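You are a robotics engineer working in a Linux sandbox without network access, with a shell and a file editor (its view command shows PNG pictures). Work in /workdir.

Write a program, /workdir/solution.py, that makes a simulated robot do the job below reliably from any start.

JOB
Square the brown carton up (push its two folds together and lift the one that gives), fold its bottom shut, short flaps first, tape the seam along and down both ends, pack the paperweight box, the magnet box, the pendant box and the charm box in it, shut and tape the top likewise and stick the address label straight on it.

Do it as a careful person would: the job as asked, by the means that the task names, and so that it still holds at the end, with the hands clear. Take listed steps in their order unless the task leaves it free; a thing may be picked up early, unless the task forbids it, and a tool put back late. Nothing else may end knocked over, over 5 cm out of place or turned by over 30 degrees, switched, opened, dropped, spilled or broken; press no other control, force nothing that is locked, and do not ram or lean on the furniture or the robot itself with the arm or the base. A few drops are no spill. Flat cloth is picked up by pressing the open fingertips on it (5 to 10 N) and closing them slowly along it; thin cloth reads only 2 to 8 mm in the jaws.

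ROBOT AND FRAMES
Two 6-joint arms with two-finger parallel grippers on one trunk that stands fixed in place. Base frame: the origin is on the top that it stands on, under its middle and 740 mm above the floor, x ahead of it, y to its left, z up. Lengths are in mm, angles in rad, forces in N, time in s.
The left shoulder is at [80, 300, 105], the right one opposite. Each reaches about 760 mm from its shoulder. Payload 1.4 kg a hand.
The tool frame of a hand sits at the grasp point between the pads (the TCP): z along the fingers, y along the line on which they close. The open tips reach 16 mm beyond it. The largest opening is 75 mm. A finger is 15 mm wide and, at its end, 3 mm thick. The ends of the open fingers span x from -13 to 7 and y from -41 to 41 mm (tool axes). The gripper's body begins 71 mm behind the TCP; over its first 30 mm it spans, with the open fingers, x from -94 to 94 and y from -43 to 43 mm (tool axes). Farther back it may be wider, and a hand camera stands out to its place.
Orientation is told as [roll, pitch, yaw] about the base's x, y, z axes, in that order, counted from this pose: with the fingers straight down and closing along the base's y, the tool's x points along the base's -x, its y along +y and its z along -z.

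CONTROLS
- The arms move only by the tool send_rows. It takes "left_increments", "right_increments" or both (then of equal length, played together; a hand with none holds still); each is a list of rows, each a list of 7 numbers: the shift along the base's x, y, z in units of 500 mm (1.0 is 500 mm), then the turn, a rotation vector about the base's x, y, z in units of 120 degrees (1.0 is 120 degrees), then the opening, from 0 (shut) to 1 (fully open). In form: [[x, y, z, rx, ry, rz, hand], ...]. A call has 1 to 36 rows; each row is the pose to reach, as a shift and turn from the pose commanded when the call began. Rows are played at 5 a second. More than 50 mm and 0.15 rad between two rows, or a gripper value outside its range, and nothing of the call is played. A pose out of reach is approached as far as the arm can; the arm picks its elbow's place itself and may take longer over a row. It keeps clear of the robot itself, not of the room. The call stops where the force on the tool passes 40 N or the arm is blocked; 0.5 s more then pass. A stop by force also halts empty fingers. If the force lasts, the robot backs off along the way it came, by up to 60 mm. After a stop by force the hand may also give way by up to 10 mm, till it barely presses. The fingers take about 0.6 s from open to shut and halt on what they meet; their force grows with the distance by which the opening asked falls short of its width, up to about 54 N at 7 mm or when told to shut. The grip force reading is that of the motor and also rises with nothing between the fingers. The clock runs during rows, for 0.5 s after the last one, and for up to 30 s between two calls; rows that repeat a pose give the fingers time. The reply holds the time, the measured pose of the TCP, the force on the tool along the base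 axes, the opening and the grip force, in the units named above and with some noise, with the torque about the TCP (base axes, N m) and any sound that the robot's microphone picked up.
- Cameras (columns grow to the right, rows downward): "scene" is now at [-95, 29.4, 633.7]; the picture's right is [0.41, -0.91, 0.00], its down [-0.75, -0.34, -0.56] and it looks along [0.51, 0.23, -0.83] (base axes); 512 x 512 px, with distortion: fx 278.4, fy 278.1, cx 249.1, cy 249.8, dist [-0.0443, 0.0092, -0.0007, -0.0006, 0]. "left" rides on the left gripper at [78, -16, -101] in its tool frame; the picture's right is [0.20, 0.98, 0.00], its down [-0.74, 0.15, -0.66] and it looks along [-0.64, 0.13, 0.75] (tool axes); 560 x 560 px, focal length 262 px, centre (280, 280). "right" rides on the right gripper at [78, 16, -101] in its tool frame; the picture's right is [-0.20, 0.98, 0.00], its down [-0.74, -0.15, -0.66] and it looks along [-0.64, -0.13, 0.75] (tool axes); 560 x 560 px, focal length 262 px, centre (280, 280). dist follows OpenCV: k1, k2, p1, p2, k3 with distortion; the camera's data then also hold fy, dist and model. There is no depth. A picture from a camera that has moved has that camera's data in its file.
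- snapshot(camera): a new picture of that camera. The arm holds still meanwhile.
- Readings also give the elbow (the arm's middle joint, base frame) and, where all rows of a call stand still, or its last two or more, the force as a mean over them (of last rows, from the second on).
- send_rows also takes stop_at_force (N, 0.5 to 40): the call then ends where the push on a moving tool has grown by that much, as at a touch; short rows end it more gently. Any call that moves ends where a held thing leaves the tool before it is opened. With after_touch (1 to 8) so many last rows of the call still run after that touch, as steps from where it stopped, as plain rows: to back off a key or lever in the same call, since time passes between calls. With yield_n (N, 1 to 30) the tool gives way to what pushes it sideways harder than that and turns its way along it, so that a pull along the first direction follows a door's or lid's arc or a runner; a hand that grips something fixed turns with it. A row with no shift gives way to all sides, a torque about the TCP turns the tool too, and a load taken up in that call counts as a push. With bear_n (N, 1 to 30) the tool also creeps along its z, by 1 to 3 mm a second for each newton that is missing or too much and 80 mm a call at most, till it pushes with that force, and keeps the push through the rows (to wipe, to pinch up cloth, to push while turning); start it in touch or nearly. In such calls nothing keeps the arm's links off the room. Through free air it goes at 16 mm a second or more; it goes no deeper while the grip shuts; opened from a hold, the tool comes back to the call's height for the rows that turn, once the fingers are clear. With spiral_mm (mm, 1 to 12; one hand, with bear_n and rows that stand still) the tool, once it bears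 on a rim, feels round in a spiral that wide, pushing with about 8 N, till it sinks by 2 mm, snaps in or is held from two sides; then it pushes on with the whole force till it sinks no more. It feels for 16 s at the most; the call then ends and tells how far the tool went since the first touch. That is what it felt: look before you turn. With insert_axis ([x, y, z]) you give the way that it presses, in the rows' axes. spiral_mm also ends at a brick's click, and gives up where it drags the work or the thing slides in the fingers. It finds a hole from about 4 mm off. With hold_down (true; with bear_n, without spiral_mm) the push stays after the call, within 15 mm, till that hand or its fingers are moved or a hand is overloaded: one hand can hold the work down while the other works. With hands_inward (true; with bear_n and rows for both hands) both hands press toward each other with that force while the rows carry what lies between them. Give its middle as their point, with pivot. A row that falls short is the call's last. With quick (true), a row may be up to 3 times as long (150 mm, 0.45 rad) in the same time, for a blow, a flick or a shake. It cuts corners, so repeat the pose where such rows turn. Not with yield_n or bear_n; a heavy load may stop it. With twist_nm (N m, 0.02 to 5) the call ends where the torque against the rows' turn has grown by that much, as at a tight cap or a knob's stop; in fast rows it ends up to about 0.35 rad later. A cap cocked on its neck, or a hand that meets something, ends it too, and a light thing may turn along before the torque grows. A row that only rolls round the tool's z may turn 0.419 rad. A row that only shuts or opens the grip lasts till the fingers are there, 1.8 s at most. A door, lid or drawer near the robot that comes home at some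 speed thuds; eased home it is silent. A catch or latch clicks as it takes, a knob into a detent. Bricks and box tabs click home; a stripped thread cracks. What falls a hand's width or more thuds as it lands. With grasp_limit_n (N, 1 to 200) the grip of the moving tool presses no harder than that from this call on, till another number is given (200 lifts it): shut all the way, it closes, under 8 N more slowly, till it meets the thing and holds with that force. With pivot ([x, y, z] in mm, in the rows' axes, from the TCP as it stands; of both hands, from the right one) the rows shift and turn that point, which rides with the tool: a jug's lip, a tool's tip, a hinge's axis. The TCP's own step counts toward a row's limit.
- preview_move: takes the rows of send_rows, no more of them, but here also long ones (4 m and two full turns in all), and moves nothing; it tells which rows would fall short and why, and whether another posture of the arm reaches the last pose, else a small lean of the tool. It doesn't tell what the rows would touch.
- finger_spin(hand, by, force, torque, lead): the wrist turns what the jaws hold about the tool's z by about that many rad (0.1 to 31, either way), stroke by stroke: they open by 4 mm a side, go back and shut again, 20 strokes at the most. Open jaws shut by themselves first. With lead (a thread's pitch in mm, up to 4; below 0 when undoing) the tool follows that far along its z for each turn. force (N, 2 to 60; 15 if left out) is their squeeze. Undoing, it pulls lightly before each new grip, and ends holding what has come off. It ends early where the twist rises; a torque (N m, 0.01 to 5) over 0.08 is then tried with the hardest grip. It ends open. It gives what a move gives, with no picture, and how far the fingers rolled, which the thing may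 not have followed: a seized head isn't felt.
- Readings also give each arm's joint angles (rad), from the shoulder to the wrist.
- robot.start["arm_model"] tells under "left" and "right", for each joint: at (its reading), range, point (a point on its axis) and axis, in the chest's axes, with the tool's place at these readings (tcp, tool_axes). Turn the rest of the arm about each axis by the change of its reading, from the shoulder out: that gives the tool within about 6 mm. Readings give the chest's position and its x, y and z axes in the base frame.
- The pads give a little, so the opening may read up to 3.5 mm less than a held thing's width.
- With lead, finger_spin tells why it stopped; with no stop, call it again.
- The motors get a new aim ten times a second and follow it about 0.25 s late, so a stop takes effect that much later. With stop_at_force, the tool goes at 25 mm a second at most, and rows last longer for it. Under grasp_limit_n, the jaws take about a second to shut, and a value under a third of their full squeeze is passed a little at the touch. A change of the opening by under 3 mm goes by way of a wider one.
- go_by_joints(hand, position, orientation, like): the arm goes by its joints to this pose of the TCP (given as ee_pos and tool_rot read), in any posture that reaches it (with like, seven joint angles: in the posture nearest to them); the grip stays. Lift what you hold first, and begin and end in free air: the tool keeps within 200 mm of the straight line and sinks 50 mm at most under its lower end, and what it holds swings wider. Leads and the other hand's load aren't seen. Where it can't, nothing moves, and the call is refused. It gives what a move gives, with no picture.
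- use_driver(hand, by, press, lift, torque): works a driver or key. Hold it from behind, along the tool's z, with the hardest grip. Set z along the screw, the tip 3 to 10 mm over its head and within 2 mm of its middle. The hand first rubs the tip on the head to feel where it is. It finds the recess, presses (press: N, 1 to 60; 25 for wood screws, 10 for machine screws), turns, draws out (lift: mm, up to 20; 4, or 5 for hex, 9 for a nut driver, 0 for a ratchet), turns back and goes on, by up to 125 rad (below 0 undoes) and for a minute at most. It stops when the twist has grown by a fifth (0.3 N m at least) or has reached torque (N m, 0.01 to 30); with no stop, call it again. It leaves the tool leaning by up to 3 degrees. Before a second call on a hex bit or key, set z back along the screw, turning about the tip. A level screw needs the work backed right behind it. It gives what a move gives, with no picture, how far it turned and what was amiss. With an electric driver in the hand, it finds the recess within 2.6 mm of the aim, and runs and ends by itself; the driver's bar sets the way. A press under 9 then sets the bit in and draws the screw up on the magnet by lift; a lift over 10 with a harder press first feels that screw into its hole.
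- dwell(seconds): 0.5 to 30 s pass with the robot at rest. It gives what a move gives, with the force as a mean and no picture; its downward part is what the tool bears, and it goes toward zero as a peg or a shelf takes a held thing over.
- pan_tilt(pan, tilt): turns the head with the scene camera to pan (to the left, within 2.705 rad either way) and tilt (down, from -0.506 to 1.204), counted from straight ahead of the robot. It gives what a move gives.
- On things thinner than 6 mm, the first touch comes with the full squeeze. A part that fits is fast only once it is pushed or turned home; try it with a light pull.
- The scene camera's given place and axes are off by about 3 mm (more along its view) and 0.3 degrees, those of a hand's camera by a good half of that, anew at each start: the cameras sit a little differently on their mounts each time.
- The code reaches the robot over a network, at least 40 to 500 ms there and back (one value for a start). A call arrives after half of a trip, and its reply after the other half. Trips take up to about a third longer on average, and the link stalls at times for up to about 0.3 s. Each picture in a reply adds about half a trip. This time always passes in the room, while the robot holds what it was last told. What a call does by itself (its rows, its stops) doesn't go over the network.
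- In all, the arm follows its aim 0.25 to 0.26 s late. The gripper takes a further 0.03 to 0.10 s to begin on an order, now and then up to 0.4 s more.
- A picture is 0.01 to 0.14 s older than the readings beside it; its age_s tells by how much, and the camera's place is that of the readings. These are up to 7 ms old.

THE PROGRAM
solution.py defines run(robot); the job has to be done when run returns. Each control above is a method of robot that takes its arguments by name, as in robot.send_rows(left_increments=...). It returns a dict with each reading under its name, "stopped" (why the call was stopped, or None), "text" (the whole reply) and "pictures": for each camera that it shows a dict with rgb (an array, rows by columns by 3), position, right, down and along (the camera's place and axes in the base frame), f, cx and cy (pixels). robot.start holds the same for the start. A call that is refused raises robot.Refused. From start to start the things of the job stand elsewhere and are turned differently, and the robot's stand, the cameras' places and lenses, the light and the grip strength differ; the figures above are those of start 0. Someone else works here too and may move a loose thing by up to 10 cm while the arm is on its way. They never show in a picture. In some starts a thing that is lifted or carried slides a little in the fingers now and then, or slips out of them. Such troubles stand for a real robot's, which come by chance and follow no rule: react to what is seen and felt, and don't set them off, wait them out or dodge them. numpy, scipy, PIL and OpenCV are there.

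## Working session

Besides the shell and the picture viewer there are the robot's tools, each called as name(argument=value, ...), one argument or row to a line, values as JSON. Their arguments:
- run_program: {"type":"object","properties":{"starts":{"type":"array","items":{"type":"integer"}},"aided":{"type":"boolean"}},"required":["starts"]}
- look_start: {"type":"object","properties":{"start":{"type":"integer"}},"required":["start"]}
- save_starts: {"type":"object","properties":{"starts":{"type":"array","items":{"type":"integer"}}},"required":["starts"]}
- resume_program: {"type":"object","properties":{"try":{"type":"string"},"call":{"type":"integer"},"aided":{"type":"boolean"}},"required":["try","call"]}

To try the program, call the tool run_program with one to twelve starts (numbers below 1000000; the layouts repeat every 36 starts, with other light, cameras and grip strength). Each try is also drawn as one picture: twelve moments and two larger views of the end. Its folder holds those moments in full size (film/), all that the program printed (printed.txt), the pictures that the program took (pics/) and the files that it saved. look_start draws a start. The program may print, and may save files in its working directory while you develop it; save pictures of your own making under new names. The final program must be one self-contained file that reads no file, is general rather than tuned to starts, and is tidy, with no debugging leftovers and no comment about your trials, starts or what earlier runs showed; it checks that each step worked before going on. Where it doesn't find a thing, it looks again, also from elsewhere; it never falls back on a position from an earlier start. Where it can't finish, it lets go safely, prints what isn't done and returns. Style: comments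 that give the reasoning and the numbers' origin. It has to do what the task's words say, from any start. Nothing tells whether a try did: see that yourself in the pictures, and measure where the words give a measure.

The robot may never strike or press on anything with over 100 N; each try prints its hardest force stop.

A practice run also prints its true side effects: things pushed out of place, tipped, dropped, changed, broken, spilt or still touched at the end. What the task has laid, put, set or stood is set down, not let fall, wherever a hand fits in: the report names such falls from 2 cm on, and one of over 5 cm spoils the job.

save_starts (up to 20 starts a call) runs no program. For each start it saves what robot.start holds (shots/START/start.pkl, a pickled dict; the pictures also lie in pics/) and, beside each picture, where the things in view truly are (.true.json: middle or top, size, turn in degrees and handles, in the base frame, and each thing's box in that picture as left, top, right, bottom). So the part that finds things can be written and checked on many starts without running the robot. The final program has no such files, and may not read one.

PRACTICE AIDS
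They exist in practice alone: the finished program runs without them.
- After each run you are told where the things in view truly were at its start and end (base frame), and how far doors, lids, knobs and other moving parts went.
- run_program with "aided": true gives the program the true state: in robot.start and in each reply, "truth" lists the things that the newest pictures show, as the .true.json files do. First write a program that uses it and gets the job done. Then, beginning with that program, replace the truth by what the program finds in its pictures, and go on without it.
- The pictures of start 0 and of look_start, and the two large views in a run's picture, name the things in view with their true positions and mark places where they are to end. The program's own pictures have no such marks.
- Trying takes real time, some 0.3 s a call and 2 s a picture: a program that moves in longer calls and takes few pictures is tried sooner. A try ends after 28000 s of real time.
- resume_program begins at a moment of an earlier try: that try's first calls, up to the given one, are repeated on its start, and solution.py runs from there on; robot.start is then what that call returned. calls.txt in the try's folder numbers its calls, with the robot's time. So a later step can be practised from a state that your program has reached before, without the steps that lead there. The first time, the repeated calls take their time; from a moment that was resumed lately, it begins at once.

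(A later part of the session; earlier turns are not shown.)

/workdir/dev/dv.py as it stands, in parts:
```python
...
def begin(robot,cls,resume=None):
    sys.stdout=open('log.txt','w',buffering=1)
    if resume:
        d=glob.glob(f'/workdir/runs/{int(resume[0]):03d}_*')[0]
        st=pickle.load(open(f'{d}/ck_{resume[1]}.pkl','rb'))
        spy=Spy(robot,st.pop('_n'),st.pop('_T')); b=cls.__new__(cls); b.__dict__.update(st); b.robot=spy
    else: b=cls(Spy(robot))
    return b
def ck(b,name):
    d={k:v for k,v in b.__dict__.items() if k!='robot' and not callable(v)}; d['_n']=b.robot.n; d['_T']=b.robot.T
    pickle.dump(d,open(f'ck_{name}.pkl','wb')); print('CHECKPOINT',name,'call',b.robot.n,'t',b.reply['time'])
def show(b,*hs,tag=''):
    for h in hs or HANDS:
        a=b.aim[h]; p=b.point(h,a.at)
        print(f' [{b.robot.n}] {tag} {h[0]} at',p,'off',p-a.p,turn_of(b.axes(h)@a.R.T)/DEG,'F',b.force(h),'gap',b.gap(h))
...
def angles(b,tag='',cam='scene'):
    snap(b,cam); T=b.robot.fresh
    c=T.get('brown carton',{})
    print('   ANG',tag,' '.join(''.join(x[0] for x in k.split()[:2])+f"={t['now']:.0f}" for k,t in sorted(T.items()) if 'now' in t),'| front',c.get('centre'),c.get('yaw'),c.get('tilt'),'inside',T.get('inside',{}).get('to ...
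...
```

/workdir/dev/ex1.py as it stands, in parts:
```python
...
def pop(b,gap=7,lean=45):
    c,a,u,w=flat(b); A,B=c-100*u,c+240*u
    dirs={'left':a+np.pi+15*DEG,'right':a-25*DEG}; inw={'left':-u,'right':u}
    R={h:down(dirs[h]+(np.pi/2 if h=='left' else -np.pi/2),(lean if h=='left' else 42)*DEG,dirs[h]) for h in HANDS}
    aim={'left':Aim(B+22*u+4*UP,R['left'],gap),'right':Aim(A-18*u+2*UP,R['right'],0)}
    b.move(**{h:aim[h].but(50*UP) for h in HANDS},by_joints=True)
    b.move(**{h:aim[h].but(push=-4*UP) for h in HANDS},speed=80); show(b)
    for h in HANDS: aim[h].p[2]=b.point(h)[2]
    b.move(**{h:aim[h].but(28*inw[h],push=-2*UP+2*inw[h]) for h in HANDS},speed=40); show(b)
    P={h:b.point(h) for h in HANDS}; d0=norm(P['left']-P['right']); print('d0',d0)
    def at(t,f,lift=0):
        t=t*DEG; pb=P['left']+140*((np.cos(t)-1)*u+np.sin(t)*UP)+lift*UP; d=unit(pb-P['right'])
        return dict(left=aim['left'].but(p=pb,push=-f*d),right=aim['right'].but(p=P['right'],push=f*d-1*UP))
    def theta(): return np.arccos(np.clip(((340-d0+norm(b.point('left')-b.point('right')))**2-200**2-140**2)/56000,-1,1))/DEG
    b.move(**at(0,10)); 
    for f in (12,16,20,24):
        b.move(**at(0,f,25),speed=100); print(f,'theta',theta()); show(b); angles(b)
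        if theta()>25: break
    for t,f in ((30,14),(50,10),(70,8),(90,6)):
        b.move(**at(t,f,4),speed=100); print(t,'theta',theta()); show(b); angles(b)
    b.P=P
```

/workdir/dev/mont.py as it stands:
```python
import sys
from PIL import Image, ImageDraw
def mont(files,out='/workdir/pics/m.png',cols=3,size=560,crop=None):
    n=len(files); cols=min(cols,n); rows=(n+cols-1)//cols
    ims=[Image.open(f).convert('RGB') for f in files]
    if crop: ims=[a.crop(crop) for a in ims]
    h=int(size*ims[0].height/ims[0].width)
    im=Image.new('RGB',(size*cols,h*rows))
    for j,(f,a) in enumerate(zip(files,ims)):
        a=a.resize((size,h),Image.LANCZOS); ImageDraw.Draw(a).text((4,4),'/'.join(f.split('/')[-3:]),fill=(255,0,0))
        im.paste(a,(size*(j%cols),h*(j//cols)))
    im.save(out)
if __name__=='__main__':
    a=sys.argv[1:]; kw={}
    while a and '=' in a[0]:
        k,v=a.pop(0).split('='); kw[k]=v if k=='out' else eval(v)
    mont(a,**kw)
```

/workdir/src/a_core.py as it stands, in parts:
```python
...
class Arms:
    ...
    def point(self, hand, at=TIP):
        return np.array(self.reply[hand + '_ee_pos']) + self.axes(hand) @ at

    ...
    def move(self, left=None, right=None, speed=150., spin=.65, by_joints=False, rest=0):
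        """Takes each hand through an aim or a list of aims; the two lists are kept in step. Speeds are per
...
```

```bash
cd /workdir; dev/log
```

```text
/workdir/runs/023_start13 19:43
    red tape gun {'centre': [229.0, 491.0, 29.0], 'yaw': -178.0, 'tilt': 0, 'foot_top_z': [0.0, 58.0], 'handles': [[322.0, 511.0, 29.0]]}
 [13]  l at [228.  -23.6  18.7] off [2.7 0.  8.7] [ 0.1 -0.6 -0. ] F [ 0.8  0.  13.3] gap 69.5
 [13]  r at [ 254.9 -222.5   15. ] off [ 1.7 -0.8  5. ] [-0.3 -0.3 -0.1] F [0.7 0.3 7.7] gap 70.2
 [16]  l at [295.1 -20.8  20.2] off [-29.2  -4.5  10.2] [-1.3  5.3 -0.6] F [-6.1 -0.5  8.9] gap 69.9
 [16]  r at [ 286.8 -221.8   11.9] off [-40.2  -7.5   1.9] [-1.8  7.7 -0.4] F [-7.8 -0.2 11.8] gap 70.2
   ANG  fb=0 ft=0 lb=0 lt=0 lw=2 | front [285.0, -191.0, 2.0] 88.0 0 inside [330.0, -193.0, 74.0] 88.0
CHECKPOINT dragged call 20 t 43.6
 [22]  l at [289.2  78.1  -0.4] off [-4.9  7.3 -4.4] [2.4 1.6 0.6] F [-0.7  2.9  6.7] gap 7.4
 [22]  r at [ 281.1 -315.9    2.1] off [ 0.2 -7.   0.1] [-2.2 -0.1  0.1] F [-1.4 -4.6  8.6] gap 0.0
  >> 23 stopped in row 4 (left hand): the force on the tool passed its limit at 40 N (the readings are from after the stop); the commanded pose is now the measured one
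Traceback (most recent call last):
  File "/workdir/dev/dv.py", line 44, in g
    try: f(robot)
         ~^^^^^^^
  File "solution.py", line 9, in run
    pop(b); ck(b,'up')
    ~~~^^^
  File "/workdir/dev/ex1.py", line 30, in pop
    b.move(**{h:aim[h].but(28*inw[h],push=-2*UP+2*inw[h]) for h in HANDS},speed=40); show(b)
    ~~~~~~^^^^^^^^^^^^^^^^^^^^^^^^^^^^^^^^^^^^^^^^^^^^^^^^^^^^^^^^^^^^^^^^^^^^^^^^^
  File "/workdir/src/a_core.py", line 200, in move
    self.play({h: r + r[-1:] * rest for h, r in rows.items()})
    ~~~~~~~~~^^^^^^^^^^^^^^^^^^^^^^^^^^^^^^^^^^^^^^^^^^^^^^^^^
  File "/workdir/src/a_core.py", line 223, in play
    raise Trouble(f'a move ended early ({why})')
dv.Trouble: a move ended early (stopped in row 4 (left hand): the force on the tool passed its limit at 40 N (the readings are from after the stop); the commanded pose is now the measured one)
```

```bash
cd /workdir; python - <<'E'
p='dev/ex1.py'; s=open(p).read()
s=s.replace("""    b.move(**{h:aim[h].but(28*inw[h],push=-2*UP+2*inw[h]) for h in HANDS},speed=40); show(b)
""","""    for h in HANDS: aim[h].p=b.point(h)
    r=aim['right']; b.move(left=aim['left'].but(push=-2*UP),right=r.but(7*UP)); show(b,'right')
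    b.move(right=r.but(10*u+4*UP),speed=40); show(b,'right')
    dz=r.p[2]+2-b.point('right')[2]
    b.move(right=r.but(50*u+(4+dz)*UP),speed=50); show(b)
    b.move(right=r.but(p=vec(*b.point('right')[:2],r.p[2]),push=2*u-3*UP)); show(b); angles(b)
""").replace("Aim(B+22*u+4*UP,R['left'],gap)","Aim(B+14*u+4*UP,R['left'],gap)").replace("Aim(A-18*u+2*UP","Aim(A-14*u+2*UP").replace("aim[h].but(push=-4*UP)","aim[h].but(push=-2*UP)")
open(p,'w').write(s)
E
cat > solution.py <<'E'
import sys; sys.path.insert(0,'/workdir/dev')
from ex1 import *
@guard
def run(robot):
    b=begin(robot,Arms,(23,'dragged')); angles(b)
    pop(b); ck(b,'up')
E
```

```text
(no output)
```

resume_program(
  try="023_start13",
  call=20,
  aided=true,
)

```text
start 13: the program ran to its end; ended at 66 s after 21 calls; force stops 0; side effects: order carton right is still touched; order carton back is still touched; order carton left is still touched; picture: runs/024_start13/film.png
truly, at the start (base frame, mm): brown carton middle [247.0, -187.0, 2.0], turned 98.0 degrees; paperweight box middle [182.0, -502.0, 28.0], turned -129.0 degrees; brown carton inside top [292.0, -181.0, 74.0], turned 98.0 degrees; magnet box middle [115.0, -576.0, 28.0], turned -137.0 degrees; pendant box middle [257.0, -568.0, 28.0], turned -134.0 degrees; charm box middle [190.0, -643.0, 28.0], turned -126.0 degrees; address label middle [277.0, 312.0, 75.0], turned 121.0 degrees; brown carton left bottom flap middle [333.0, -205.0, 8.0], turned to 0.0 degrees (shut 90.0, open 0.0); label feeder middle [254.0, 299.0, 38.0], turned 121.0 degrees; brown carton front bottom flap middle [333.0, -175.0, 2.0], turned to 0.0 degrees (shut 90.0, open 0.0); brown carton left wall middle [252.0, -217.0,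 8.0], turned to 2.0 degrees (shut 90.0, open 0.0); brown carton left top flap middle [170.0, -229.0, 8.0], turned to 0.0 degrees (shut 90.0, open 0.0); brown carton front top flap middle [162.0, -199.0, 2.0], turned to 0.0 degrees (shut 90.0, open 0.0); red tape gun middle [208.0, 115.0, 29.0], turned -175.0 degrees; brown carton back bottom flap middle [313.0, -37.0, 11.0], turned to 0.0 degrees (shut 90.0, open 0.0); brown carton back wall middle [228.0, -49.0, 11.0], turned to 178.0 degrees (shut 90.0, open 0.0)
truly, at the end (base frame, mm): brown carton middle [286.0, -163.0, 8.0], turned 92.0 degrees; magnet box middle [115.0, -576.0, 28.0], turned -137.0 degrees; charm box middle [190.0, -643.0, 28.0], turned -126.0 degrees; address label middle [277.0, 312.0, 75.0], turned 121.0 degrees; brown carton left wall middle [290.0, -274.0, 83.0], turned to 99.6 degrees (shut 90.0, open 0.0); brown carton right wall middle [284.0, -71.0, 76.0], turned to 99.6 degrees (shut 90.0, open 0.0); brown carton left top flap middle [208.0, -277.0, 84.0], turned to 0.0 degrees (shut 90.0, open 0.0); brown carton right top flap middle [202.0, -73.0, 77.0], turned to 0.1 degrees (shut 90.0, open 0.0); brown carton left bottom flap middle [373.0, -272.0, 82.0], turned to 0.0 degrees (shut 90.0, open 0.0); brown carton back wall middle [288.0, -182.0, 151.0], turned to 80.4 degrees (shut 90.0, open 0.0); brown carton right bottom flap middle [366.0, -68.0, 75.0], turned to 0.0 degrees (shut 90.0, open 0.0); brown carton front top flap middle [200.0, -166.0, 9.0], turned to 0.1 degrees (shut 90.0, open 0.0); brown carton back top flap middle [202.0, -184.0, 152.0], turned to 0.0 degrees (shut 90.0, open 0.0); brown carton back bottom flap middle [375.0, -179.0, 150.0], turned to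 0.0 degrees (shut 90.0, open 0.0); goods board middle [186.0, -572.0, 4.0], turned -132.0 degrees; label feeder middle [254.0, 299.0, 38.0], turned 121.0 degrees
truly, parts that move: brown carton left bottom flap turns from 90 (shut) to 0 (open) degrees: 0 at the start, 0 to 0 on the way, 0 at the end; brown carton front bottom flap turns from 90 (shut) to 0 (open) degrees: 0 at the start, 0 to 0.1 on the way, 0.1 at the end; brown carton left wall turns from 90 (shut) to 0 (open) degrees: 2 at the start, 2 to 99.6 on the way, 99.6 at the end; brown carton left top flap turns from 90 (shut) to 0 (open) degrees: 0 at the start, 0 to 0 on the way, 0 at the end; brown carton front top flap turns from 90 (shut) to 0 (open) degrees: 0 at the start, 0 to 0.1 on the way, 0.1 at the end; brown carton back bottom flap turns from 90 (shut) to 0 (open) degrees: 0 at the start, 0 to 0 on the way, 0 at the end; brown carton back wall turns from 90 (shut) to 0 (open) degrees: 178 at the start, 80.4 to 178 on the way, 80.4 at the end; brown carton back top flap turns from 90 (shut) to 0 (open) degrees: 0 at the start, 0 to 0 on the way, 0 at the end
```

```bash
cd /workdir; dev/log
```

```text
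/workdir/runs/024_start13 19:46
   ANG  fb=0 ft=0 lb=0 lt=0 lw=2 | front [285.0, -191.0, 2.0] 88.0 0 inside [330.0, -193.0, 74.0] 88.0
 [23]  l at [292.1  67.1   0.8] off [-1.7  4.3 -3.2] [1.  0.7 0.6] F [-0.5 -0.1 -0.4] gap 7.4
 [23]  r at [ 281.3 -308.8    2.5] off [ 0.3 -3.9  0.5] [-1.  -0.2 -0.1] F [-1.  -2.7  4.3] gap 0.0
 [24]  r at [ 278.3 -307.2    7.4] off [-3.1  1.6 -2.1] [ 0.   0.6 -0.2] F [-0.1  1.8 -0.8] gap 0.0
 [25]  r at [ 280.3 -301.4    5.3] off [-1.4 -2.6 -1.1] [-0.3  0.5 -0.1] F [ 0.4 -1.7 -0.5] gap 0.0
 [26]  l at [291.3  69.4  -0.6] off [-0.8  2.3 -1.4] [1.  0.6 0.6] F [-0.1  1.8  4.1] gap 6.7
 [26]  r at [ 295.4 -277.8    3.2] off [ 12.3 -19.   -2.4] [-3.8 -2.7 -0.8] F [ 0.6 -9.4  3.1] gap 0.0
 [27]  l at [291.3  69.4  -0.6] off [-0.8  2.3 -1.4] [1.  0.6 0.6] F [0.3 2.1 4. ] gap 6.8
 [27]  r at [ 295.6 -278.6    3.2] off [ 0.2 -0.8  0.8] [-0.7 -0.2 -0.4] F [-1.8 -0.3  4.6] gap 0.0
   ANG  bb=0 bt=0 bw=178 fb=0 ft=0 lb=0 lt=0 lw=2 | front [295.0, -178.0, 2.0] 90.0 0 inside [340.0, -178.0, 74.0] 90.0
d0 348.0854216492279
12 theta 20.908526278671676
 [30]  l at [286.9  67.   20.8] off [-4.4 -2.4 -3.5] [-0.3  0.5 -0.7] F [-0.4  9.4 -1.1] gap 7.0
 [30]  r at [ 293.1 -275.2    4.7] off [-2.5  3.4  1.5] [0.8 0.5 0. ] F [-1.6 -9.6  0.9] gap 0.0
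   ANG  bb=0 bt=0 bw=175 fb=0 ft=0 lb=0 lt=0 lw=5 | front [293.0, -177.0, 6.0] 91.0 2 inside [338.0, -180.0, 77.0] 91.0
16 theta 26.070821459230046
 [32]  l at [287.   65.3  23.8] off [-4.3 -4.1 -0.6] [-1.   0.4 -0.9] F [ 0.  12.1 -0.3] gap 6.7
 [32]  r at [ 292.3 -273.7    5.3] off [-3.3  4.9  2.1] [1.2 0.8 0. ] F [  0.3 -11.8  -1.4] gap 0.0
   ANG  bb=0 bt=0 bw=169 fb=0 ft=0 lb=0 lt=0 lw=11 rt=0 | front [293.0, -177.0, 2.0] 90.0 0 inside [337.0, -176.0, 74.0] 90.0
30 theta 45.561528106298994
 [34]  l at [290.4  39.7  82.3] off [ -0.3 -10.9   9. ] [-2.9 -1.6 -1.9] F [-0.7  9.9  2. ] gap 7.5
 [34]  r at [ 291.5 -273.4    5.7] off [-4.1  5.2  2.5] [1.4 0.8 0.3] F [-0.2 -9.8 -0.2] gap 0.0
   ANG  bb=0 bt=0 bw=139 fb=0 ft=0 lb=0 lt=0 lw=41 rt=0 | front [292.0, -175.0, 2.0] 90.0 0 inside [337.0, -174.0, 74.0] 90.0
50 theta 65.03168510356451
 [36]  l at [286.9   8.9 115.7] off [ -2.7 -10.5   5.1] [-2.9 -0.8 -1.9] F [-3.3  4.6 -1.3] gap 7.5
 [36]  r at [ 289.6 -267.9    9.3] off [-5.9 10.7  6.1] [3.1 1.4 0.1] F [-0.3 -3.9 -0.2] gap 0.0
   ANG  bb=0 bt=0 bw=117 fb=0 ft=0 lb=0 lt=0 lw=63 rb=0 rt=0 | front [290.0, -167.0, 5.0] 90.0 2 inside None None
70 theta 82.81696757326053
 [38]  l at [285.  -28.1 132.2] off [-3.1 -5.5 -2.7] [-1.3 -0.3 -1.1] F [-1.5  3.8 -0.8] gap 7.5
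 [38]  r at [ 289.2 -265.1   11.2] off [-6.3 13.5  8. ] [4.1 1.5 0.1] F [-0.3 -1.9 -1.2] gap 0.0
   ANG  bb=0 bt=0 bw=98 fb=0 ft=0 lb=0 lt=0 lw=82 rb=0 rt=0 rw=82 | front [289.0, -164.0, 7.0] 91.0 2 inside None None
90 theta 100.23135729277034
 [40]  l at [284.1 -71.7 137.1] off [-2.3 -1.2 -6.2] [ 0.3  0.1 -0.5] F [-0.4  3.1  0.2] gap 7.5
 [40]  r at [ 288.9 -265.1   11.1] off [-6.6 13.5  7.9] [4.1 1.5 0.1] F [-0.2 -0.3 -1.3] gap 0.0
   ANG  bb=0 bt=0 bw=80 fb=0 ft=0 lb=0 lt=0 lw=100 rb=0 rt=0 rw=100 | front [286.0, -163.0, 8.0] 92.0 2 inside None None
CHECKPOINT up call 41 t 65.4
```

```bash
cd /workdir && ls -la . src dev && cat src/a_core.py
```

```text
.:
total 44
drwxr-xr-x  8 agent agent 4096 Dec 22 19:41 .
drwxr-xr-x 22 root  root  4096 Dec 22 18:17 ..
drwxr-xr-x  3 agent agent 4096 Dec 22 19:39 dev
drwxr-xr-x  2 agent agent 4096 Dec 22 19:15 pics
drwxr-xr-x 24 agent agent 4096 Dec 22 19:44 runs
drwxr-xr-x 42 agent agent 4096 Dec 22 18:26 shots
-rw-r--r--  1 agent agent  160 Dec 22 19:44 solution.py
drwxr-xr-x  2 agent agent 4096 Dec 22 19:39 src
drwxr-xr-x  3 agent agent 4096 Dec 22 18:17 start0
-rw-r--r--  1 agent agent  795 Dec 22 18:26 tab.py

dev:
total 56
drwxr-xr-x 3 agent agent 4096 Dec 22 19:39 .
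drwxr-xr-x 8 agent agent 4096 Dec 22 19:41 ..
drwxr-xr-x 2 agent agent 4096 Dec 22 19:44 __pycache__
-rw-r--r-- 1 agent agent 1613 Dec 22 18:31 cam.py
-rw-r--r-- 1 agent agent 2625 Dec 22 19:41 dv.py
-rw-r--r-- 1 agent agent 3127 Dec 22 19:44 ex1.py
-rw-r--r-- 1 agent agent  998 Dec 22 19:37 f1.py
-rw-r--r-- 1 agent agent 2856 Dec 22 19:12 kin.py
-rw-r--r-- 1 agent agent  673 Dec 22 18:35 lastpics.py
-rw-r--r-- 1 agent agent 1548 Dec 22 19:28 layouts.py
-rwxr-xr-x 1 agent agent  109 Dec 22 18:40 log
-rw-r--r-- 1 agent agent 6129 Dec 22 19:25 mo.py
-rw-r--r-- 1 agent agent  747 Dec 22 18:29 mont.py

src:
total 20
drwxr-xr-x 2 agent agent  4096 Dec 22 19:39 .
drwxr-xr-x 8 agent agent  4096 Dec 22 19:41 ..
-rw-r--r-- 1 agent agent 10149 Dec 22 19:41 a_core.py
import numpy as np
import cv2
from scipy import ndimage, optimize
from scipy.spatial.transform import Rotation

# ---------------------------------------------------------------- geometry (mm, rad, N)

HANDS = ('left', 'right')
X, Y, UP = np.eye(3)
DEG = np.pi / 180
POINTING_DOWN = np.diag([-1., 1., -1.])     # the tool's axes at roll = pitch = yaw = 0


class Trouble(Exception):
    """A step didn't work."""


def vec(*a):
    return np.array(a, float)


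def norm(v):
    return float(np.linalg.norm(v))


def unit(v):
    return np.asarray(v, float) / norm(v)


def heading(a):
    return vec(np.cos(a), np.sin(a), 0)


def angle_of(v):
    return float(np.arctan2(v[1], v[0]))


def wrap(a, period=2 * np.pi):
    return (a + period / 2) % period - period / 2


def turn(v):
    """Rotation matrix of a rotation vector."""
    return cv2.Rodrigues(np.asarray(v, float))[0]


def turn_of(R):
    return Rotation.from_matrix(R).as_rotvec()


def frame(z, x):
    """Axes with this z, and with x as near to the given one as can be."""
    z = unit(z)
    x = unit(x - z * (z @ x))
    return np.column_stack([x, np.cross(z, x), z])


def down(yaw, lean=0., toward=None):
    """Fingers down and closing across yaw, the tips leaning out toward a heading (yaw unless given)."""
    toward = yaw if toward is None else toward
    return turn(-lean * heading(toward + np.pi / 2)) @ turn(yaw * UP) @ POINTING_DOWN


# ---------------------------------------------------------------- the arms

# Link lengths and joint ranges are those of robot.start["arm_model"], with both arms in one sign convention.
BASE = {'left': vec(60, 300, 105), 'right': vec(60, -300, 105)}
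UPPER_ARM, FOREARM, FOREARM_BEND, WRIST = 264., 252.2, 0.2402, 74.
TCP_FROM_WRIST = vec(44, 0, 166.2)
LOW = vec(-2.583, -1.536, 0.035, -1.536, -1.536, -2.059)
HIGH = vec(2.583, 2.059, 3.054, 1.536, 1.536, 2.059)
STIFFNESS = vec(80, 80, 80, 10, 10, 10) * 1000      # N mm per rad: joint lag against the torque read
TIP = vec(0, 0, 16)                                 # the fingertips in the tool frame


def chain(hand, q):
    """TCP, tool axes, and a point on and the axis of each joint."""
    A = turn(q[0] * UP)
    shoulder = BASE[hand] + 20 * A[:, 0]
    elbow = shoulder + A @ turn(q[1] * Y) @ UP * UPPER_ARM
    pitch = elbow + A @ turn((q[1] + q[2] - FOREARM_BEND) * Y) @ UP * FOREARM
    H = A @ turn((q[1] + q[2] + q[3]) * Y)
    wrist = pitch + WRIST * H[:, 2]
    R = H @ turn(q[4] * X) @ turn(q[5] * UP)
    points = np.array([BASE[hand], shoulder, elbow, pitch, wrist, wrist])
    axes = np.array([UP, A[:, 1], A[:, 1], A[:, 1], H[:, 0], R[:, 2]])
    return wrist + R @ TCP_FROM_WRIST, R, points, axes


def joints_for(hand, p, R):
    """The joint angles for a pose, and how far they are from the ends of their ranges (below 0: out of reach)."""
    d = p - R @ TCP_FROM_WRIST - BASE[hand]
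    yaw = angle_of(d)
    M = turn(-yaw * UP) @ R
    pitch = (np.arctan2(M[0, 2], M[2, 2]) + np.pi / 4) % (2 * np.pi) - np.pi / 4
    out, up = np.hypot(d[0], d[1]) - 20 - WRIST * np.sin(pitch), d[2] - WRIST * np.cos(pitch)
    reach = np.hypot(out, up)
    bend = np.arccos(np.clip((reach ** 2 - UPPER_ARM ** 2 - FOREARM ** 2) / (2 * UPPER_ARM * FOREARM), -1, 1))
    shoulder = np.arctan2(out, up) - np.arctan2(FOREARM * np.sin(bend), UPPER_ARM + FOREARM * np.cos(bend))
    elbow = bend + FOREARM_BEND
    q = vec(yaw, shoulder, elbow, pitch - shoulder - elbow, np.arcsin(np.clip(-M[1, 2], -1, 1)),
            np.arctan2(M[1, 0], M[1, 1]))
    return q, min((q - LOW).min(), (HIGH - q).min(), (UPPER_ARM + FOREARM - reach) / 100)


def torques(hand, q, force, at):
    """Joint torques with which the arm pushes with force at a point of the tool."""
    p, R, points, axes = chain(hand, q)
    return np.cross(axes, p + R @ at - points) @ force


def bearing(hand, p):
    return angle_of(p - BASE[hand])


class Aim:
    """Where a point of the tool (the fingertips unless given) is to be, the tool's axes, the opening in mm (None:
    as it is) and the force with which that point is to push there."""

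    def __init__(self, p, R, gap=None, push=(0, 0, 0), at=TIP):
        self.p, self.R, self.gap, self.push, self.at = np.array(p, float), R, gap, np.array(push, float), at

    def but(self, shift=0., **changes):
        a = Aim(self.p + shift, self.R, self.gap, self.push, self.at)
        a.__dict__.update(changes)
        return a

    def back(self, by):
        """The same, drawn back along the fingers and not pushing."""
        return self.but(-by * self.R[:, 2], push=np.zeros(3))


class Arms:
    """Moves both arms. The joints are springs of known stiffness, so a force is had by commanding the joints
    beyond the pose by torque / stiffness, and a surface is felt by how far the tool stays behind."""

    def __init__(self, robot):
        self.robot, self.reply = robot, robot.start
        self.aim = {h: Aim(self.point(h), self.axes(h), 75.) for h in HANDS}
        self.sent = {h: joints_for(h, self.point(h, 0 * X), self.axes(h))[0] for h in HANDS}
        self.load = dict.fromkeys(HANDS)            # weight of a held tool and where in the tool frame it acts

    def call(self, name, **arguments):
        self.reply = getattr(self.robot, name)(**arguments)
        return self.reply

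    def picture(self, camera):
        return self.robot.snapshot(camera=camera)['pictures'][camera]

    def axes(self, hand):
        return Rotation.from_euler('xyz', self.reply[hand + '_tool_rot']).as_matrix() @ POINTING_DOWN

    def point(self, hand, at=TIP):
        return np.array(self.reply[hand + '_ee_pos']) + self.axes(hand) @ at

    def gap(self, hand):
        return self.reply[hand + '_gripper_width']

    def force(self, hand):
        return np.array(self.reply[hand + '_ft_force'])

    def command(self, hand, aim):
        q, margin = joints_for(hand, aim.p - aim.R @ aim.at, aim.R)
        if margin < -0.1:
            raise Trouble(f'the {hand} hand cannot reach {aim.p.round()} {q.round(2)}')
        torque = torques(hand, q, aim.push, aim.at)
        if self.load[hand]:
            torque = torque + torques(hand, q, self.load[hand][0] * UP, self.load[hand][1])
        return np.clip(q + torque / STIFFNESS, LOW + .02, HIGH - .02)

    def between(self, hand, start, q0, end, t, by_joints):
        if by_joints:
            return q0 + t * (self.command(hand, end) - q0)
        p0 = start.p + start.R @ (end.at - start.at)
        R = turn(t * turn_of(end.R @ start.R.T)) @ start.R
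        return self.command(hand, Aim(p0 + t * (end.p - p0), R, None, start.push + t * (end.push - start.push), end.at))

    def move(self, left=None, right=None, speed=150., spin=.65, by_joints=False, rest=0):
        """Takes each hand through an aim or a list of aims; the two lists are kept in step. Speeds are per
        second; rest is a number of rows for which the last pose is kept."""
        ways = {h: w if isinstance(w, list) else [w] for h, w in zip(HANDS, (left, right)) if w is not None}
        rows, last = {h: [] for h in ways}, dict(self.sent)
        for i in range(max(map(len, ways.values()))):
            ends = {h: w[min(i, len(w) - 1)] for h, w in ways.items()}
            ends = {h: a if a.gap is not None else a.but(gap=self.aim[h].gap) for h, a in ends.items()}
            count = 1
            while True:
                part = {h: [self.between(h, self.aim[h], last[h], ends[h], (k + 1) / count, by_joints)
                            for k in range(count)] for h in ways}
                over = max(self.excess(h, [last[h]] + part[h], speed, spin) for h in ways)
                if over <= 1:
                    break
                if count > 150:
                    raise Trouble('the way to a pose passes a twist of the wrist')
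                count = max(count + 1, int(np.ceil(count * over)))
            for h in ways:
                gaps = np.linspace(self.aim[h].gap, ends[h].gap, count + 1)[1:]
                rows[h] += zip(part[h], gaps)
                self.aim[h], last[h] = ends[h], part[h][-1]
        self.play({h: r + r[-1:] * rest for h, r in rows.items()})

    @staticmethod
    def excess(hand, qs, speed, spin):
        """The longest of these rows, in parts of what is allowed (five rows a second, 50 mm and 0.15 rad at most)."""
        poses = [chain(hand, q)[:2] for q in qs]
        return max(max(norm(b[0] - a[0]) / min(speed / 5, 49), norm(turn_of(b[1] @ a[1].T)) / min(spin / 5, .148))
                   for a, b in zip(poses, poses[1:]))

    def play(self, rows):
        for first in range(0, len(next(iter(rows.values()))), 36):
            arguments = {}
            for h, r in rows.items():
                p0, R0 = chain(h, self.sent[h])[:2]
                arguments[h + '_increments'] = [
                    [*((p - p0) / 500).tolist(), *(turn_of(R @ R0.T) / (120 * DEG)).tolist(), float(gap / 75)]
                    for (p, R, _, _), gap in ((chain(h, q), gap) for q, gap in r[first:first + 36])]
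                self.sent[h] = r[first:first + 36][-1][0]
            reply = self.call('send_rows', **arguments)
            if reply['stopped'] or 'out of reach' in reply['text']:
                why = reply['stopped'] or next(s for s in reply['text'].split('\n') if 'out of reach' in s)
                for h in rows:
                    self.relax(h)
                raise Trouble(f'a move ended early ({why})')

    def relax(self, hand):
        """After a call that ended early, makes the commanded pose a known one again: where the hand is."""
        self.aim[hand] = Aim(self.point(hand), self.axes(hand), self.aim[hand].gap)
        self.sent[hand] = self.command(hand, self.aim[hand])
        p, R = chain(hand, self.sent[hand])[:2]
        try:
            self.call('go_by_joints', hand=hand, position=p.tolist(),
                      orientation=Rotation.from_matrix(R @ POINTING_DOWN).as_euler('xyz').tolist())
        except self.robot.Refused:
            self.sent[hand] = joints_for(hand, self.point(hand, 0 * X), self.axes(hand))[0]

    def grip(self, hand, gap):
        self.move(**{hand: self.aim[hand].but(gap=gap)}, rest=3)
```

```bash
cd /workdir && cat dev/dv.py && cat dev/ex1.py && cat solution.py && cat dev/log && cat dev/lastpics.py
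```

```text
"""dev harness: loads src/*.py into this namespace; checkpoints, truth"""
import glob,pickle,sys,os,time,traceback
for _f in sorted(glob.glob('/workdir/src/[a-z]_*.py')): exec(compile(open(_f).read(),_f,'exec'),globals())
np.set_printoptions(precision=1,suppress=True,linewidth=220)
class Spy:
    def __init__(s,robot,n=0,T=None):
        s._r=robot; s.start=robot.start; s.Refused=robot.Refused; s.n=n; s.T=T or {}; s.fresh={}; s.note(robot.start)
    def note(s,r):
        if r.get('pictures') or r is s.start:
            s.fresh={t['name'].replace('brown carton ',''):t for t in r.get('truth',[]) or []}; s.T.update(s.fresh)
    def __getattr__(s,name):
        def f(**kw):
            r=getattr(s._r,name)(**kw); s.n+=1; s.note(r)
            ex=[l for l in r['text'].split('\n') if l and not l.startswith(('time','left_','right_','chest','head pan','left joints','right joints','stops so')) and 'changed by as much' not in l and name!='snapshot']
            if ex: print('  >>',s.n,' | '.join(ex)[:300])
            return r
        return f
def begin(robot,cls,resume=None):
    sys.stdout=open('log.txt','w',buffering=1)
    if resume:
        d=glob.glob(f'/workdir/runs/{int(resume[0]):03d}_*')[0]
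        st=pickle.load(open(f'{d}/ck_{resume[1]}.pkl','rb'))
        spy=Spy(robot,st.pop('_n'),st.pop('_T')); b=cls.__new__(cls); b.__dict__.update(st); b.robot=spy
    else: b=cls(Spy(robot))
    return b
def ck(b,name):
    d={k:v for k,v in b.__dict__.items() if k!='robot' and not callable(v)}; d['_n']=b.robot.n; d['_T']=b.robot.T
    pickle.dump(d,open(f'ck_{name}.pkl','wb')); print('CHECKPOINT',name,'call',b.robot.n,'t',b.reply['time'])
def show(b,*hs,tag=''):
    for h in hs or HANDS:
        a=b.aim[h]; p=b.point(h,a.at)
        print(f' [{b.robot.n}] {tag} {h[0]} at',p,'off',p-a.p,turn_of(b.axes(h)@a.R.T)/DEG,'F',b.force(h),'gap',b.gap(h))
def snap(b,cam='scene'): return b.picture(cam)
def angles(b,tag='',cam='scene'):
    snap(b,cam); T=b.robot.fresh
    c=T.get('brown carton',{})
    print('   ANG',tag,' '.join(''.join(x[0] for x in k.split()[:2])+f"={t['now']:.0f}" for k,t in sorted(T.items()) if 'now' in t),'| front',c.get('centre'),c.get('yaw'),c.get('tilt'),'inside',T.get('inside',{}).get('top'),T.get('inside',{}).get('yaw'))
def tr(b,*names,cam='scene'):
    if cam: snap(b,cam)
    for k,t in b.robot.fresh.items():
        if any(n in k for n in names): print('   ',k,{a:v for a,v in t.items() if a not in('name','box','size','moves','shut_open')})
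def guard(f):
    def g(robot):
        try: f(robot)
        except Exception: traceback.print_exc(file=sys.stdout)
    return g
from dv import *
def flat(b):
    t=b.robot.fresh.get('brown carton') or b.robot.fresh['inside']; a=t['yaw']*DEG; u=heading(a); w=heading(a-np.pi/2)
    return vec(*t['top'][:2],0)-45.5*w if 'top' in t else vec(*t['centre'][:2],0),a,u,w
PARK={'left':Aim([230,470,200],down(.8,.6)),'right':Aim([230,-470,200],down(-.8,.6))}
def gun_aim(c,a): return Aim(vec(*c[:2],12)-40*heading(a)-18*heading(a+np.pi/2),down(a+np.pi),60)
def park_gun(b):
    g=b.robot.T['red tape gun']; A=gun_aim(g['centre'],g['yaw']*DEG); B=gun_aim([230,480],np.pi)
    b.move(left=A.but(90*UP),by_joints=True); b.move(left=A,speed=100); b.grip('left',0)
    b.load['left']=(4.5,vec(45,0,0))
    b.move(left=[A.but(110*UP,gap=0),A.but(110*UP+130*X,gap=0),B.but(110*UP+110*X,gap=0),B.but(110*UP,gap=0)]); b.move(left=B.but(gap=0),speed=80)
    b.load['left']=None; b.grip('left',60); b.move(left=B.but(110*UP))
def drag(b,c1,a1):
    c,a,u,w=flat(b)
    def pose(c,a,z,f):
        u=heading(a); m=c+70*u
        return {h:Aim(m+s*100*u+z*UP,down(a-np.pi/2,.25,bearing(h,m)),70,-f*UP) for h,s in zip(HANDS,(1,-1))}
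    b.move(**pose(c,a,80,0),by_joints=True); b.move(**pose(c,a,10,0),speed=100); b.move(**pose(c,a,10,5)); show(b)
    goal=pose(c1,a1,10,5); b.move(**goal,speed=80)
    for _ in range(2): b.move(**{h:b.aim[h].but((goal[h].p-b.point(h))*vec(1,1,0)) for h in HANDS},speed=80)
    show(b); b.move(**{h:goal[h].but(p=b.point(h),push=0*X) for h in HANDS}); b.move(**pose(c1,a1,70,0))
def pop(b,gap=7,lean=45):
    c,a,u,w=flat(b); A,B=c-100*u,c+240*u
    dirs={'left':a+np.pi+15*DEG,'right':a-25*DEG}; inw={'left':-u,'right':u}
    R={h:down(dirs[h]+(np.pi/2 if h=='left' else -np.pi/2),(lean if h=='left' else 42)*DEG,dirs[h]) for h in HANDS}
    aim={'left':Aim(B+14*u+4*UP,R['left'],gap),'right':Aim(A-14*u+2*UP,R['right'],0)}
    b.move(**{h:aim[h].but(50*UP) for h in HANDS},by_joints=True)
    b.move(**{h:aim[h].but(push=-2*UP) for h in HANDS},speed=80); show(b)
    for h in HANDS: aim[h].p[2]=b.point(h)[2]
    for h in HANDS: aim[h].p=b.point(h)
    r=aim['right']; b.move(left=aim['left'].but(push=-2*UP),right=r.but(7*UP)); show(b,'right')
    b.move(right=r.but(10*u+4*UP),speed=40); show(b,'right')
    dz=r.p[2]+2-b.point('right')[2]
    b.move(right=r.but(50*u+(4+dz)*UP),speed=50); show(b)
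    b.move(right=r.but(p=vec(*b.point('right')[:2],r.p[2]),push=2*u-3*UP)); show(b); angles(b)
    P={h:b.point(h) for h in HANDS}; d0=norm(P['left']-P['right']); print('d0',d0)
    def at(t,f,lift=0):
        t=t*DEG; pb=P['left']+140*((np.cos(t)-1)*u+np.sin(t)*UP)+lift*UP; d=unit(pb-P['right'])
        return dict(left=aim['left'].but(p=pb,push=-f*d),right=aim['right'].but(p=P['right'],push=f*d-1*UP))
    def theta(): return np.arccos(np.clip(((340-d0+norm(b.point('left')-b.point('right')))**2-200**2-140**2)/56000,-1,1))/DEG
    b.move(**at(0,10)); 
    for f in (12,16,20,24):
        b.move(**at(0,f,25),speed=100); print(f,'theta',theta()); show(b); angles(b)
        if theta()>25: break
    for t,f in ((30,14),(50,10),(70,8),(90,6)):
        b.move(**at(t,f,4),speed=100); print(t,'theta',theta()); show(b); angles(b)
    b.P=P
import sys; sys.path.insert(0,'/workdir/dev')
from ex1 import *
@guard
def run(robot):
    b=begin(robot,Arms,(23,'dragged')); angles(b)
    pop(b); ck(b,'up')
#!/bin/bash
d=$(ls -d /workdir/runs/* | tail -1); echo $d $(date +%H:%M); cat $d/log.txt | cut -c1-${1:-200}
import sys,glob,os
sys.path.insert(0,'/workdir/dev')
from mont import mont
# usage: lastpics.py run# sel [kw]; sel: python slice or list over non-start pictures, optional cam=
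a=sys.argv[1:]; d=sorted(glob.glob('/workdir/runs/*'))[-1] if a[0]=='-' else glob.glob(f'/workdir/runs/{int(a[0]):03d}_*')[0]
kw={k:v for k,v in (x.split('=') for x in a[2:])}; cam=kw.pop('cam','')
f=[x for x in sorted(glob.glob(d+f'/pics/*{cam}.png')) if not os.path.basename(x).startswith('000')]
sel=eval('f['+a[1]+']') if ':' in a[1] else [f[int(i)] for i in a[1].split(',')]
mont(sel,**{k:(v if k=='out' else eval(v)) for k,v in kw.items()}); print(len(f),[os.path.basename(x) for x in sel])
```

```bash
cd /workdir && dev/log 220 && ls runs/024*/ runs/024*/pics && python3 dev/lastpics.py 24 -1 size=768
```

```text
/workdir/runs/024_start13 19:49
   ANG  fb=0 ft=0 lb=0 lt=0 lw=2 | front [285.0, -191.0, 2.0] 88.0 0 inside [330.0, -193.0, 74.0] 88.0
 [23]  l at [292.1  67.1   0.8] off [-1.7  4.3 -3.2] [1.  0.7 0.6] F [-0.5 -0.1 -0.4] gap 7.4
 [23]  r at [ 281.3 -308.8    2.5] off [ 0.3 -3.9  0.5] [-1.  -0.2 -0.1] F [-1.  -2.7  4.3] gap 0.0
 [24]  r at [ 278.3 -307.2    7.4] off [-3.1  1.6 -2.1] [ 0.   0.6 -0.2] F [-0.1  1.8 -0.8] gap 0.0
 [25]  r at [ 280.3 -301.4    5.3] off [-1.4 -2.6 -1.1] [-0.3  0.5 -0.1] F [ 0.4 -1.7 -0.5] gap 0.0
 [26]  l at [291.3  69.4  -0.6] off [-0.8  2.3 -1.4] [1.  0.6 0.6] F [-0.1  1.8  4.1] gap 6.7
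 [26]  r at [ 295.4 -277.8    3.2] off [ 12.3 -19.   -2.4] [-3.8 -2.7 -0.8] F [ 0.6 -9.4  3.1] gap 0.0
 [27]  l at [291.3  69.4  -0.6] off [-0.8  2.3 -1.4] [1.  0.6 0.6] F [0.3 2.1 4. ] gap 6.8
 [27]  r at [ 295.6 -278.6    3.2] off [ 0.2 -0.8  0.8] [-0.7 -0.2 -0.4] F [-1.8 -0.3  4.6] gap 0.0
   ANG  bb=0 bt=0 bw=178 fb=0 ft=0 lb=0 lt=0 lw=2 | front [295.0, -178.0, 2.0] 90.0 0 inside [340.0, -178.0, 74.0] 90.0
d0 348.0854216492279
12 theta 20.908526278671676
 [30]  l at [286.9  67.   20.8] off [-4.4 -2.4 -3.5] [-0.3  0.5 -0.7] F [-0.4  9.4 -1.1] gap 7.0
 [30]  r at [ 293.1 -275.2    4.7] off [-2.5  3.4  1.5] [0.8 0.5 0. ] F [-1.6 -9.6  0.9] gap 0.0
   ANG  bb=0 bt=0 bw=175 fb=0 ft=0 lb=0 lt=0 lw=5 | front [293.0, -177.0, 6.0] 91.0 2 inside [338.0, -180.0, 77.0] 91.0
16 theta 26.070821459230046
 [32]  l at [287.   65.3  23.8] off [-4.3 -4.1 -0.6] [-1.   0.4 -0.9] F [ 0.  12.1 -0.3] gap 6.7
 [32]  r at [ 292.3 -273.7    5.3] off [-3.3  4.9  2.1] [1.2 0.8 0. ] F [  0.3 -11.8  -1.4] gap 0.0
   ANG  bb=0 bt=0 bw=169 fb=0 ft=0 lb=0 lt=0 lw=11 rt=0 | front [293.0, -177.0, 2.0] 90.0 0 inside [337.0, -176.0, 74.0] 90.0
30 theta 45.561528106298994
 [34]  l at [290.4  39.7  82.3] off [ -0.3 -10.9   9. ] [-2.9 -1.6 -1.9] F [-0.7  9.9  2. ] gap 7.5
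 [34]  r at [ 291.5 -273.4    5.7] off [-4.1  5.2  2.5] [1.4 0.8 0.3] F [-0.2 -9.8 -0.2] gap 0.0
   ANG  bb=0 bt=0 bw=139 fb=0 ft=0 lb=0 lt=0 lw=41 rt=0 | front [292.0, -175.0, 2.0] 90.0 0 inside [337.0, -174.0, 74.0] 90.0
50 theta 65.03168510356451
 [36]  l at [286.9   8.9 115.7] off [ -2.7 -10.5   5.1] [-2.9 -0.8 -1.9] F [-3.3  4.6 -1.3] gap 7.5
 [36]  r at [ 289.6 -267.9    9.3] off [-5.9 10.7  6.1] [3.1 1.4 0.1] F [-0.3 -3.9 -0.2] gap 0.0
   ANG  bb=0 bt=0 bw=117 fb=0 ft=0 lb=0 lt=0 lw=63 rb=0 rt=0 | front [290.0, -167.0, 5.0] 90.0 2 inside None None
70 theta 82.81696757326053
 [38]  l at [285.  -28.1 132.2] off [-3.1 -5.5 -2.7] [-1.3 -0.3 -1.1] F [-1.5  3.8 -0.8] gap 7.5
 [38]  r at [ 289.2 -265.1   11.2] off [-6.3 13.5  8. ] [4.1 1.5 0.1] F [-0.3 -1.9 -1.2] gap 0.0
   ANG  bb=0 bt=0 bw=98 fb=0 ft=0 lb=0 lt=0 lw=82 rb=0 rt=0 rw=82 | front [289.0, -164.0, 7.0] 91.0 2 inside None None
90 theta 100.23135729277034
 [40]  l at [284.1 -71.7 137.1] off [-2.3 -1.2 -6.2] [ 0.3  0.1 -0.5] F [-0.4  3.1  0.2] gap 7.5
 [40]  r at [ 288.9 -265.1   11.1] off [-6.6 13.5  7.9] [4.1 1.5 0.1] F [-0.2 -0.3 -1.3] gap 0.0
   ANG  bb=0 bt=0 bw=80 fb=0 ft=0 lb=0 lt=0 lw=100 rb=0 rt=0 rw=100 | front [286.0, -163.0, 8.0] 92.0 2 inside None None
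CHECKPOINT up call 41 t 65.4
runs/024_start13/:
calls.txt
ck_up.pkl
film
film.png
log.txt
pics
printed.txt
solution.py

runs/024_start13/pics:
027_scene.json
027_scene.png
028_scene.json
028_scene.png
036_scene.json
036_scene.png
039_scene.json
039_scene.png
041_scene.json
041_scene.png
043_scene.json
043_scene.png
045_scene.json
045_scene.png
047_scene.json
047_scene.png
049_scene.json
049_scene.png
9 ['049_scene.png']
```

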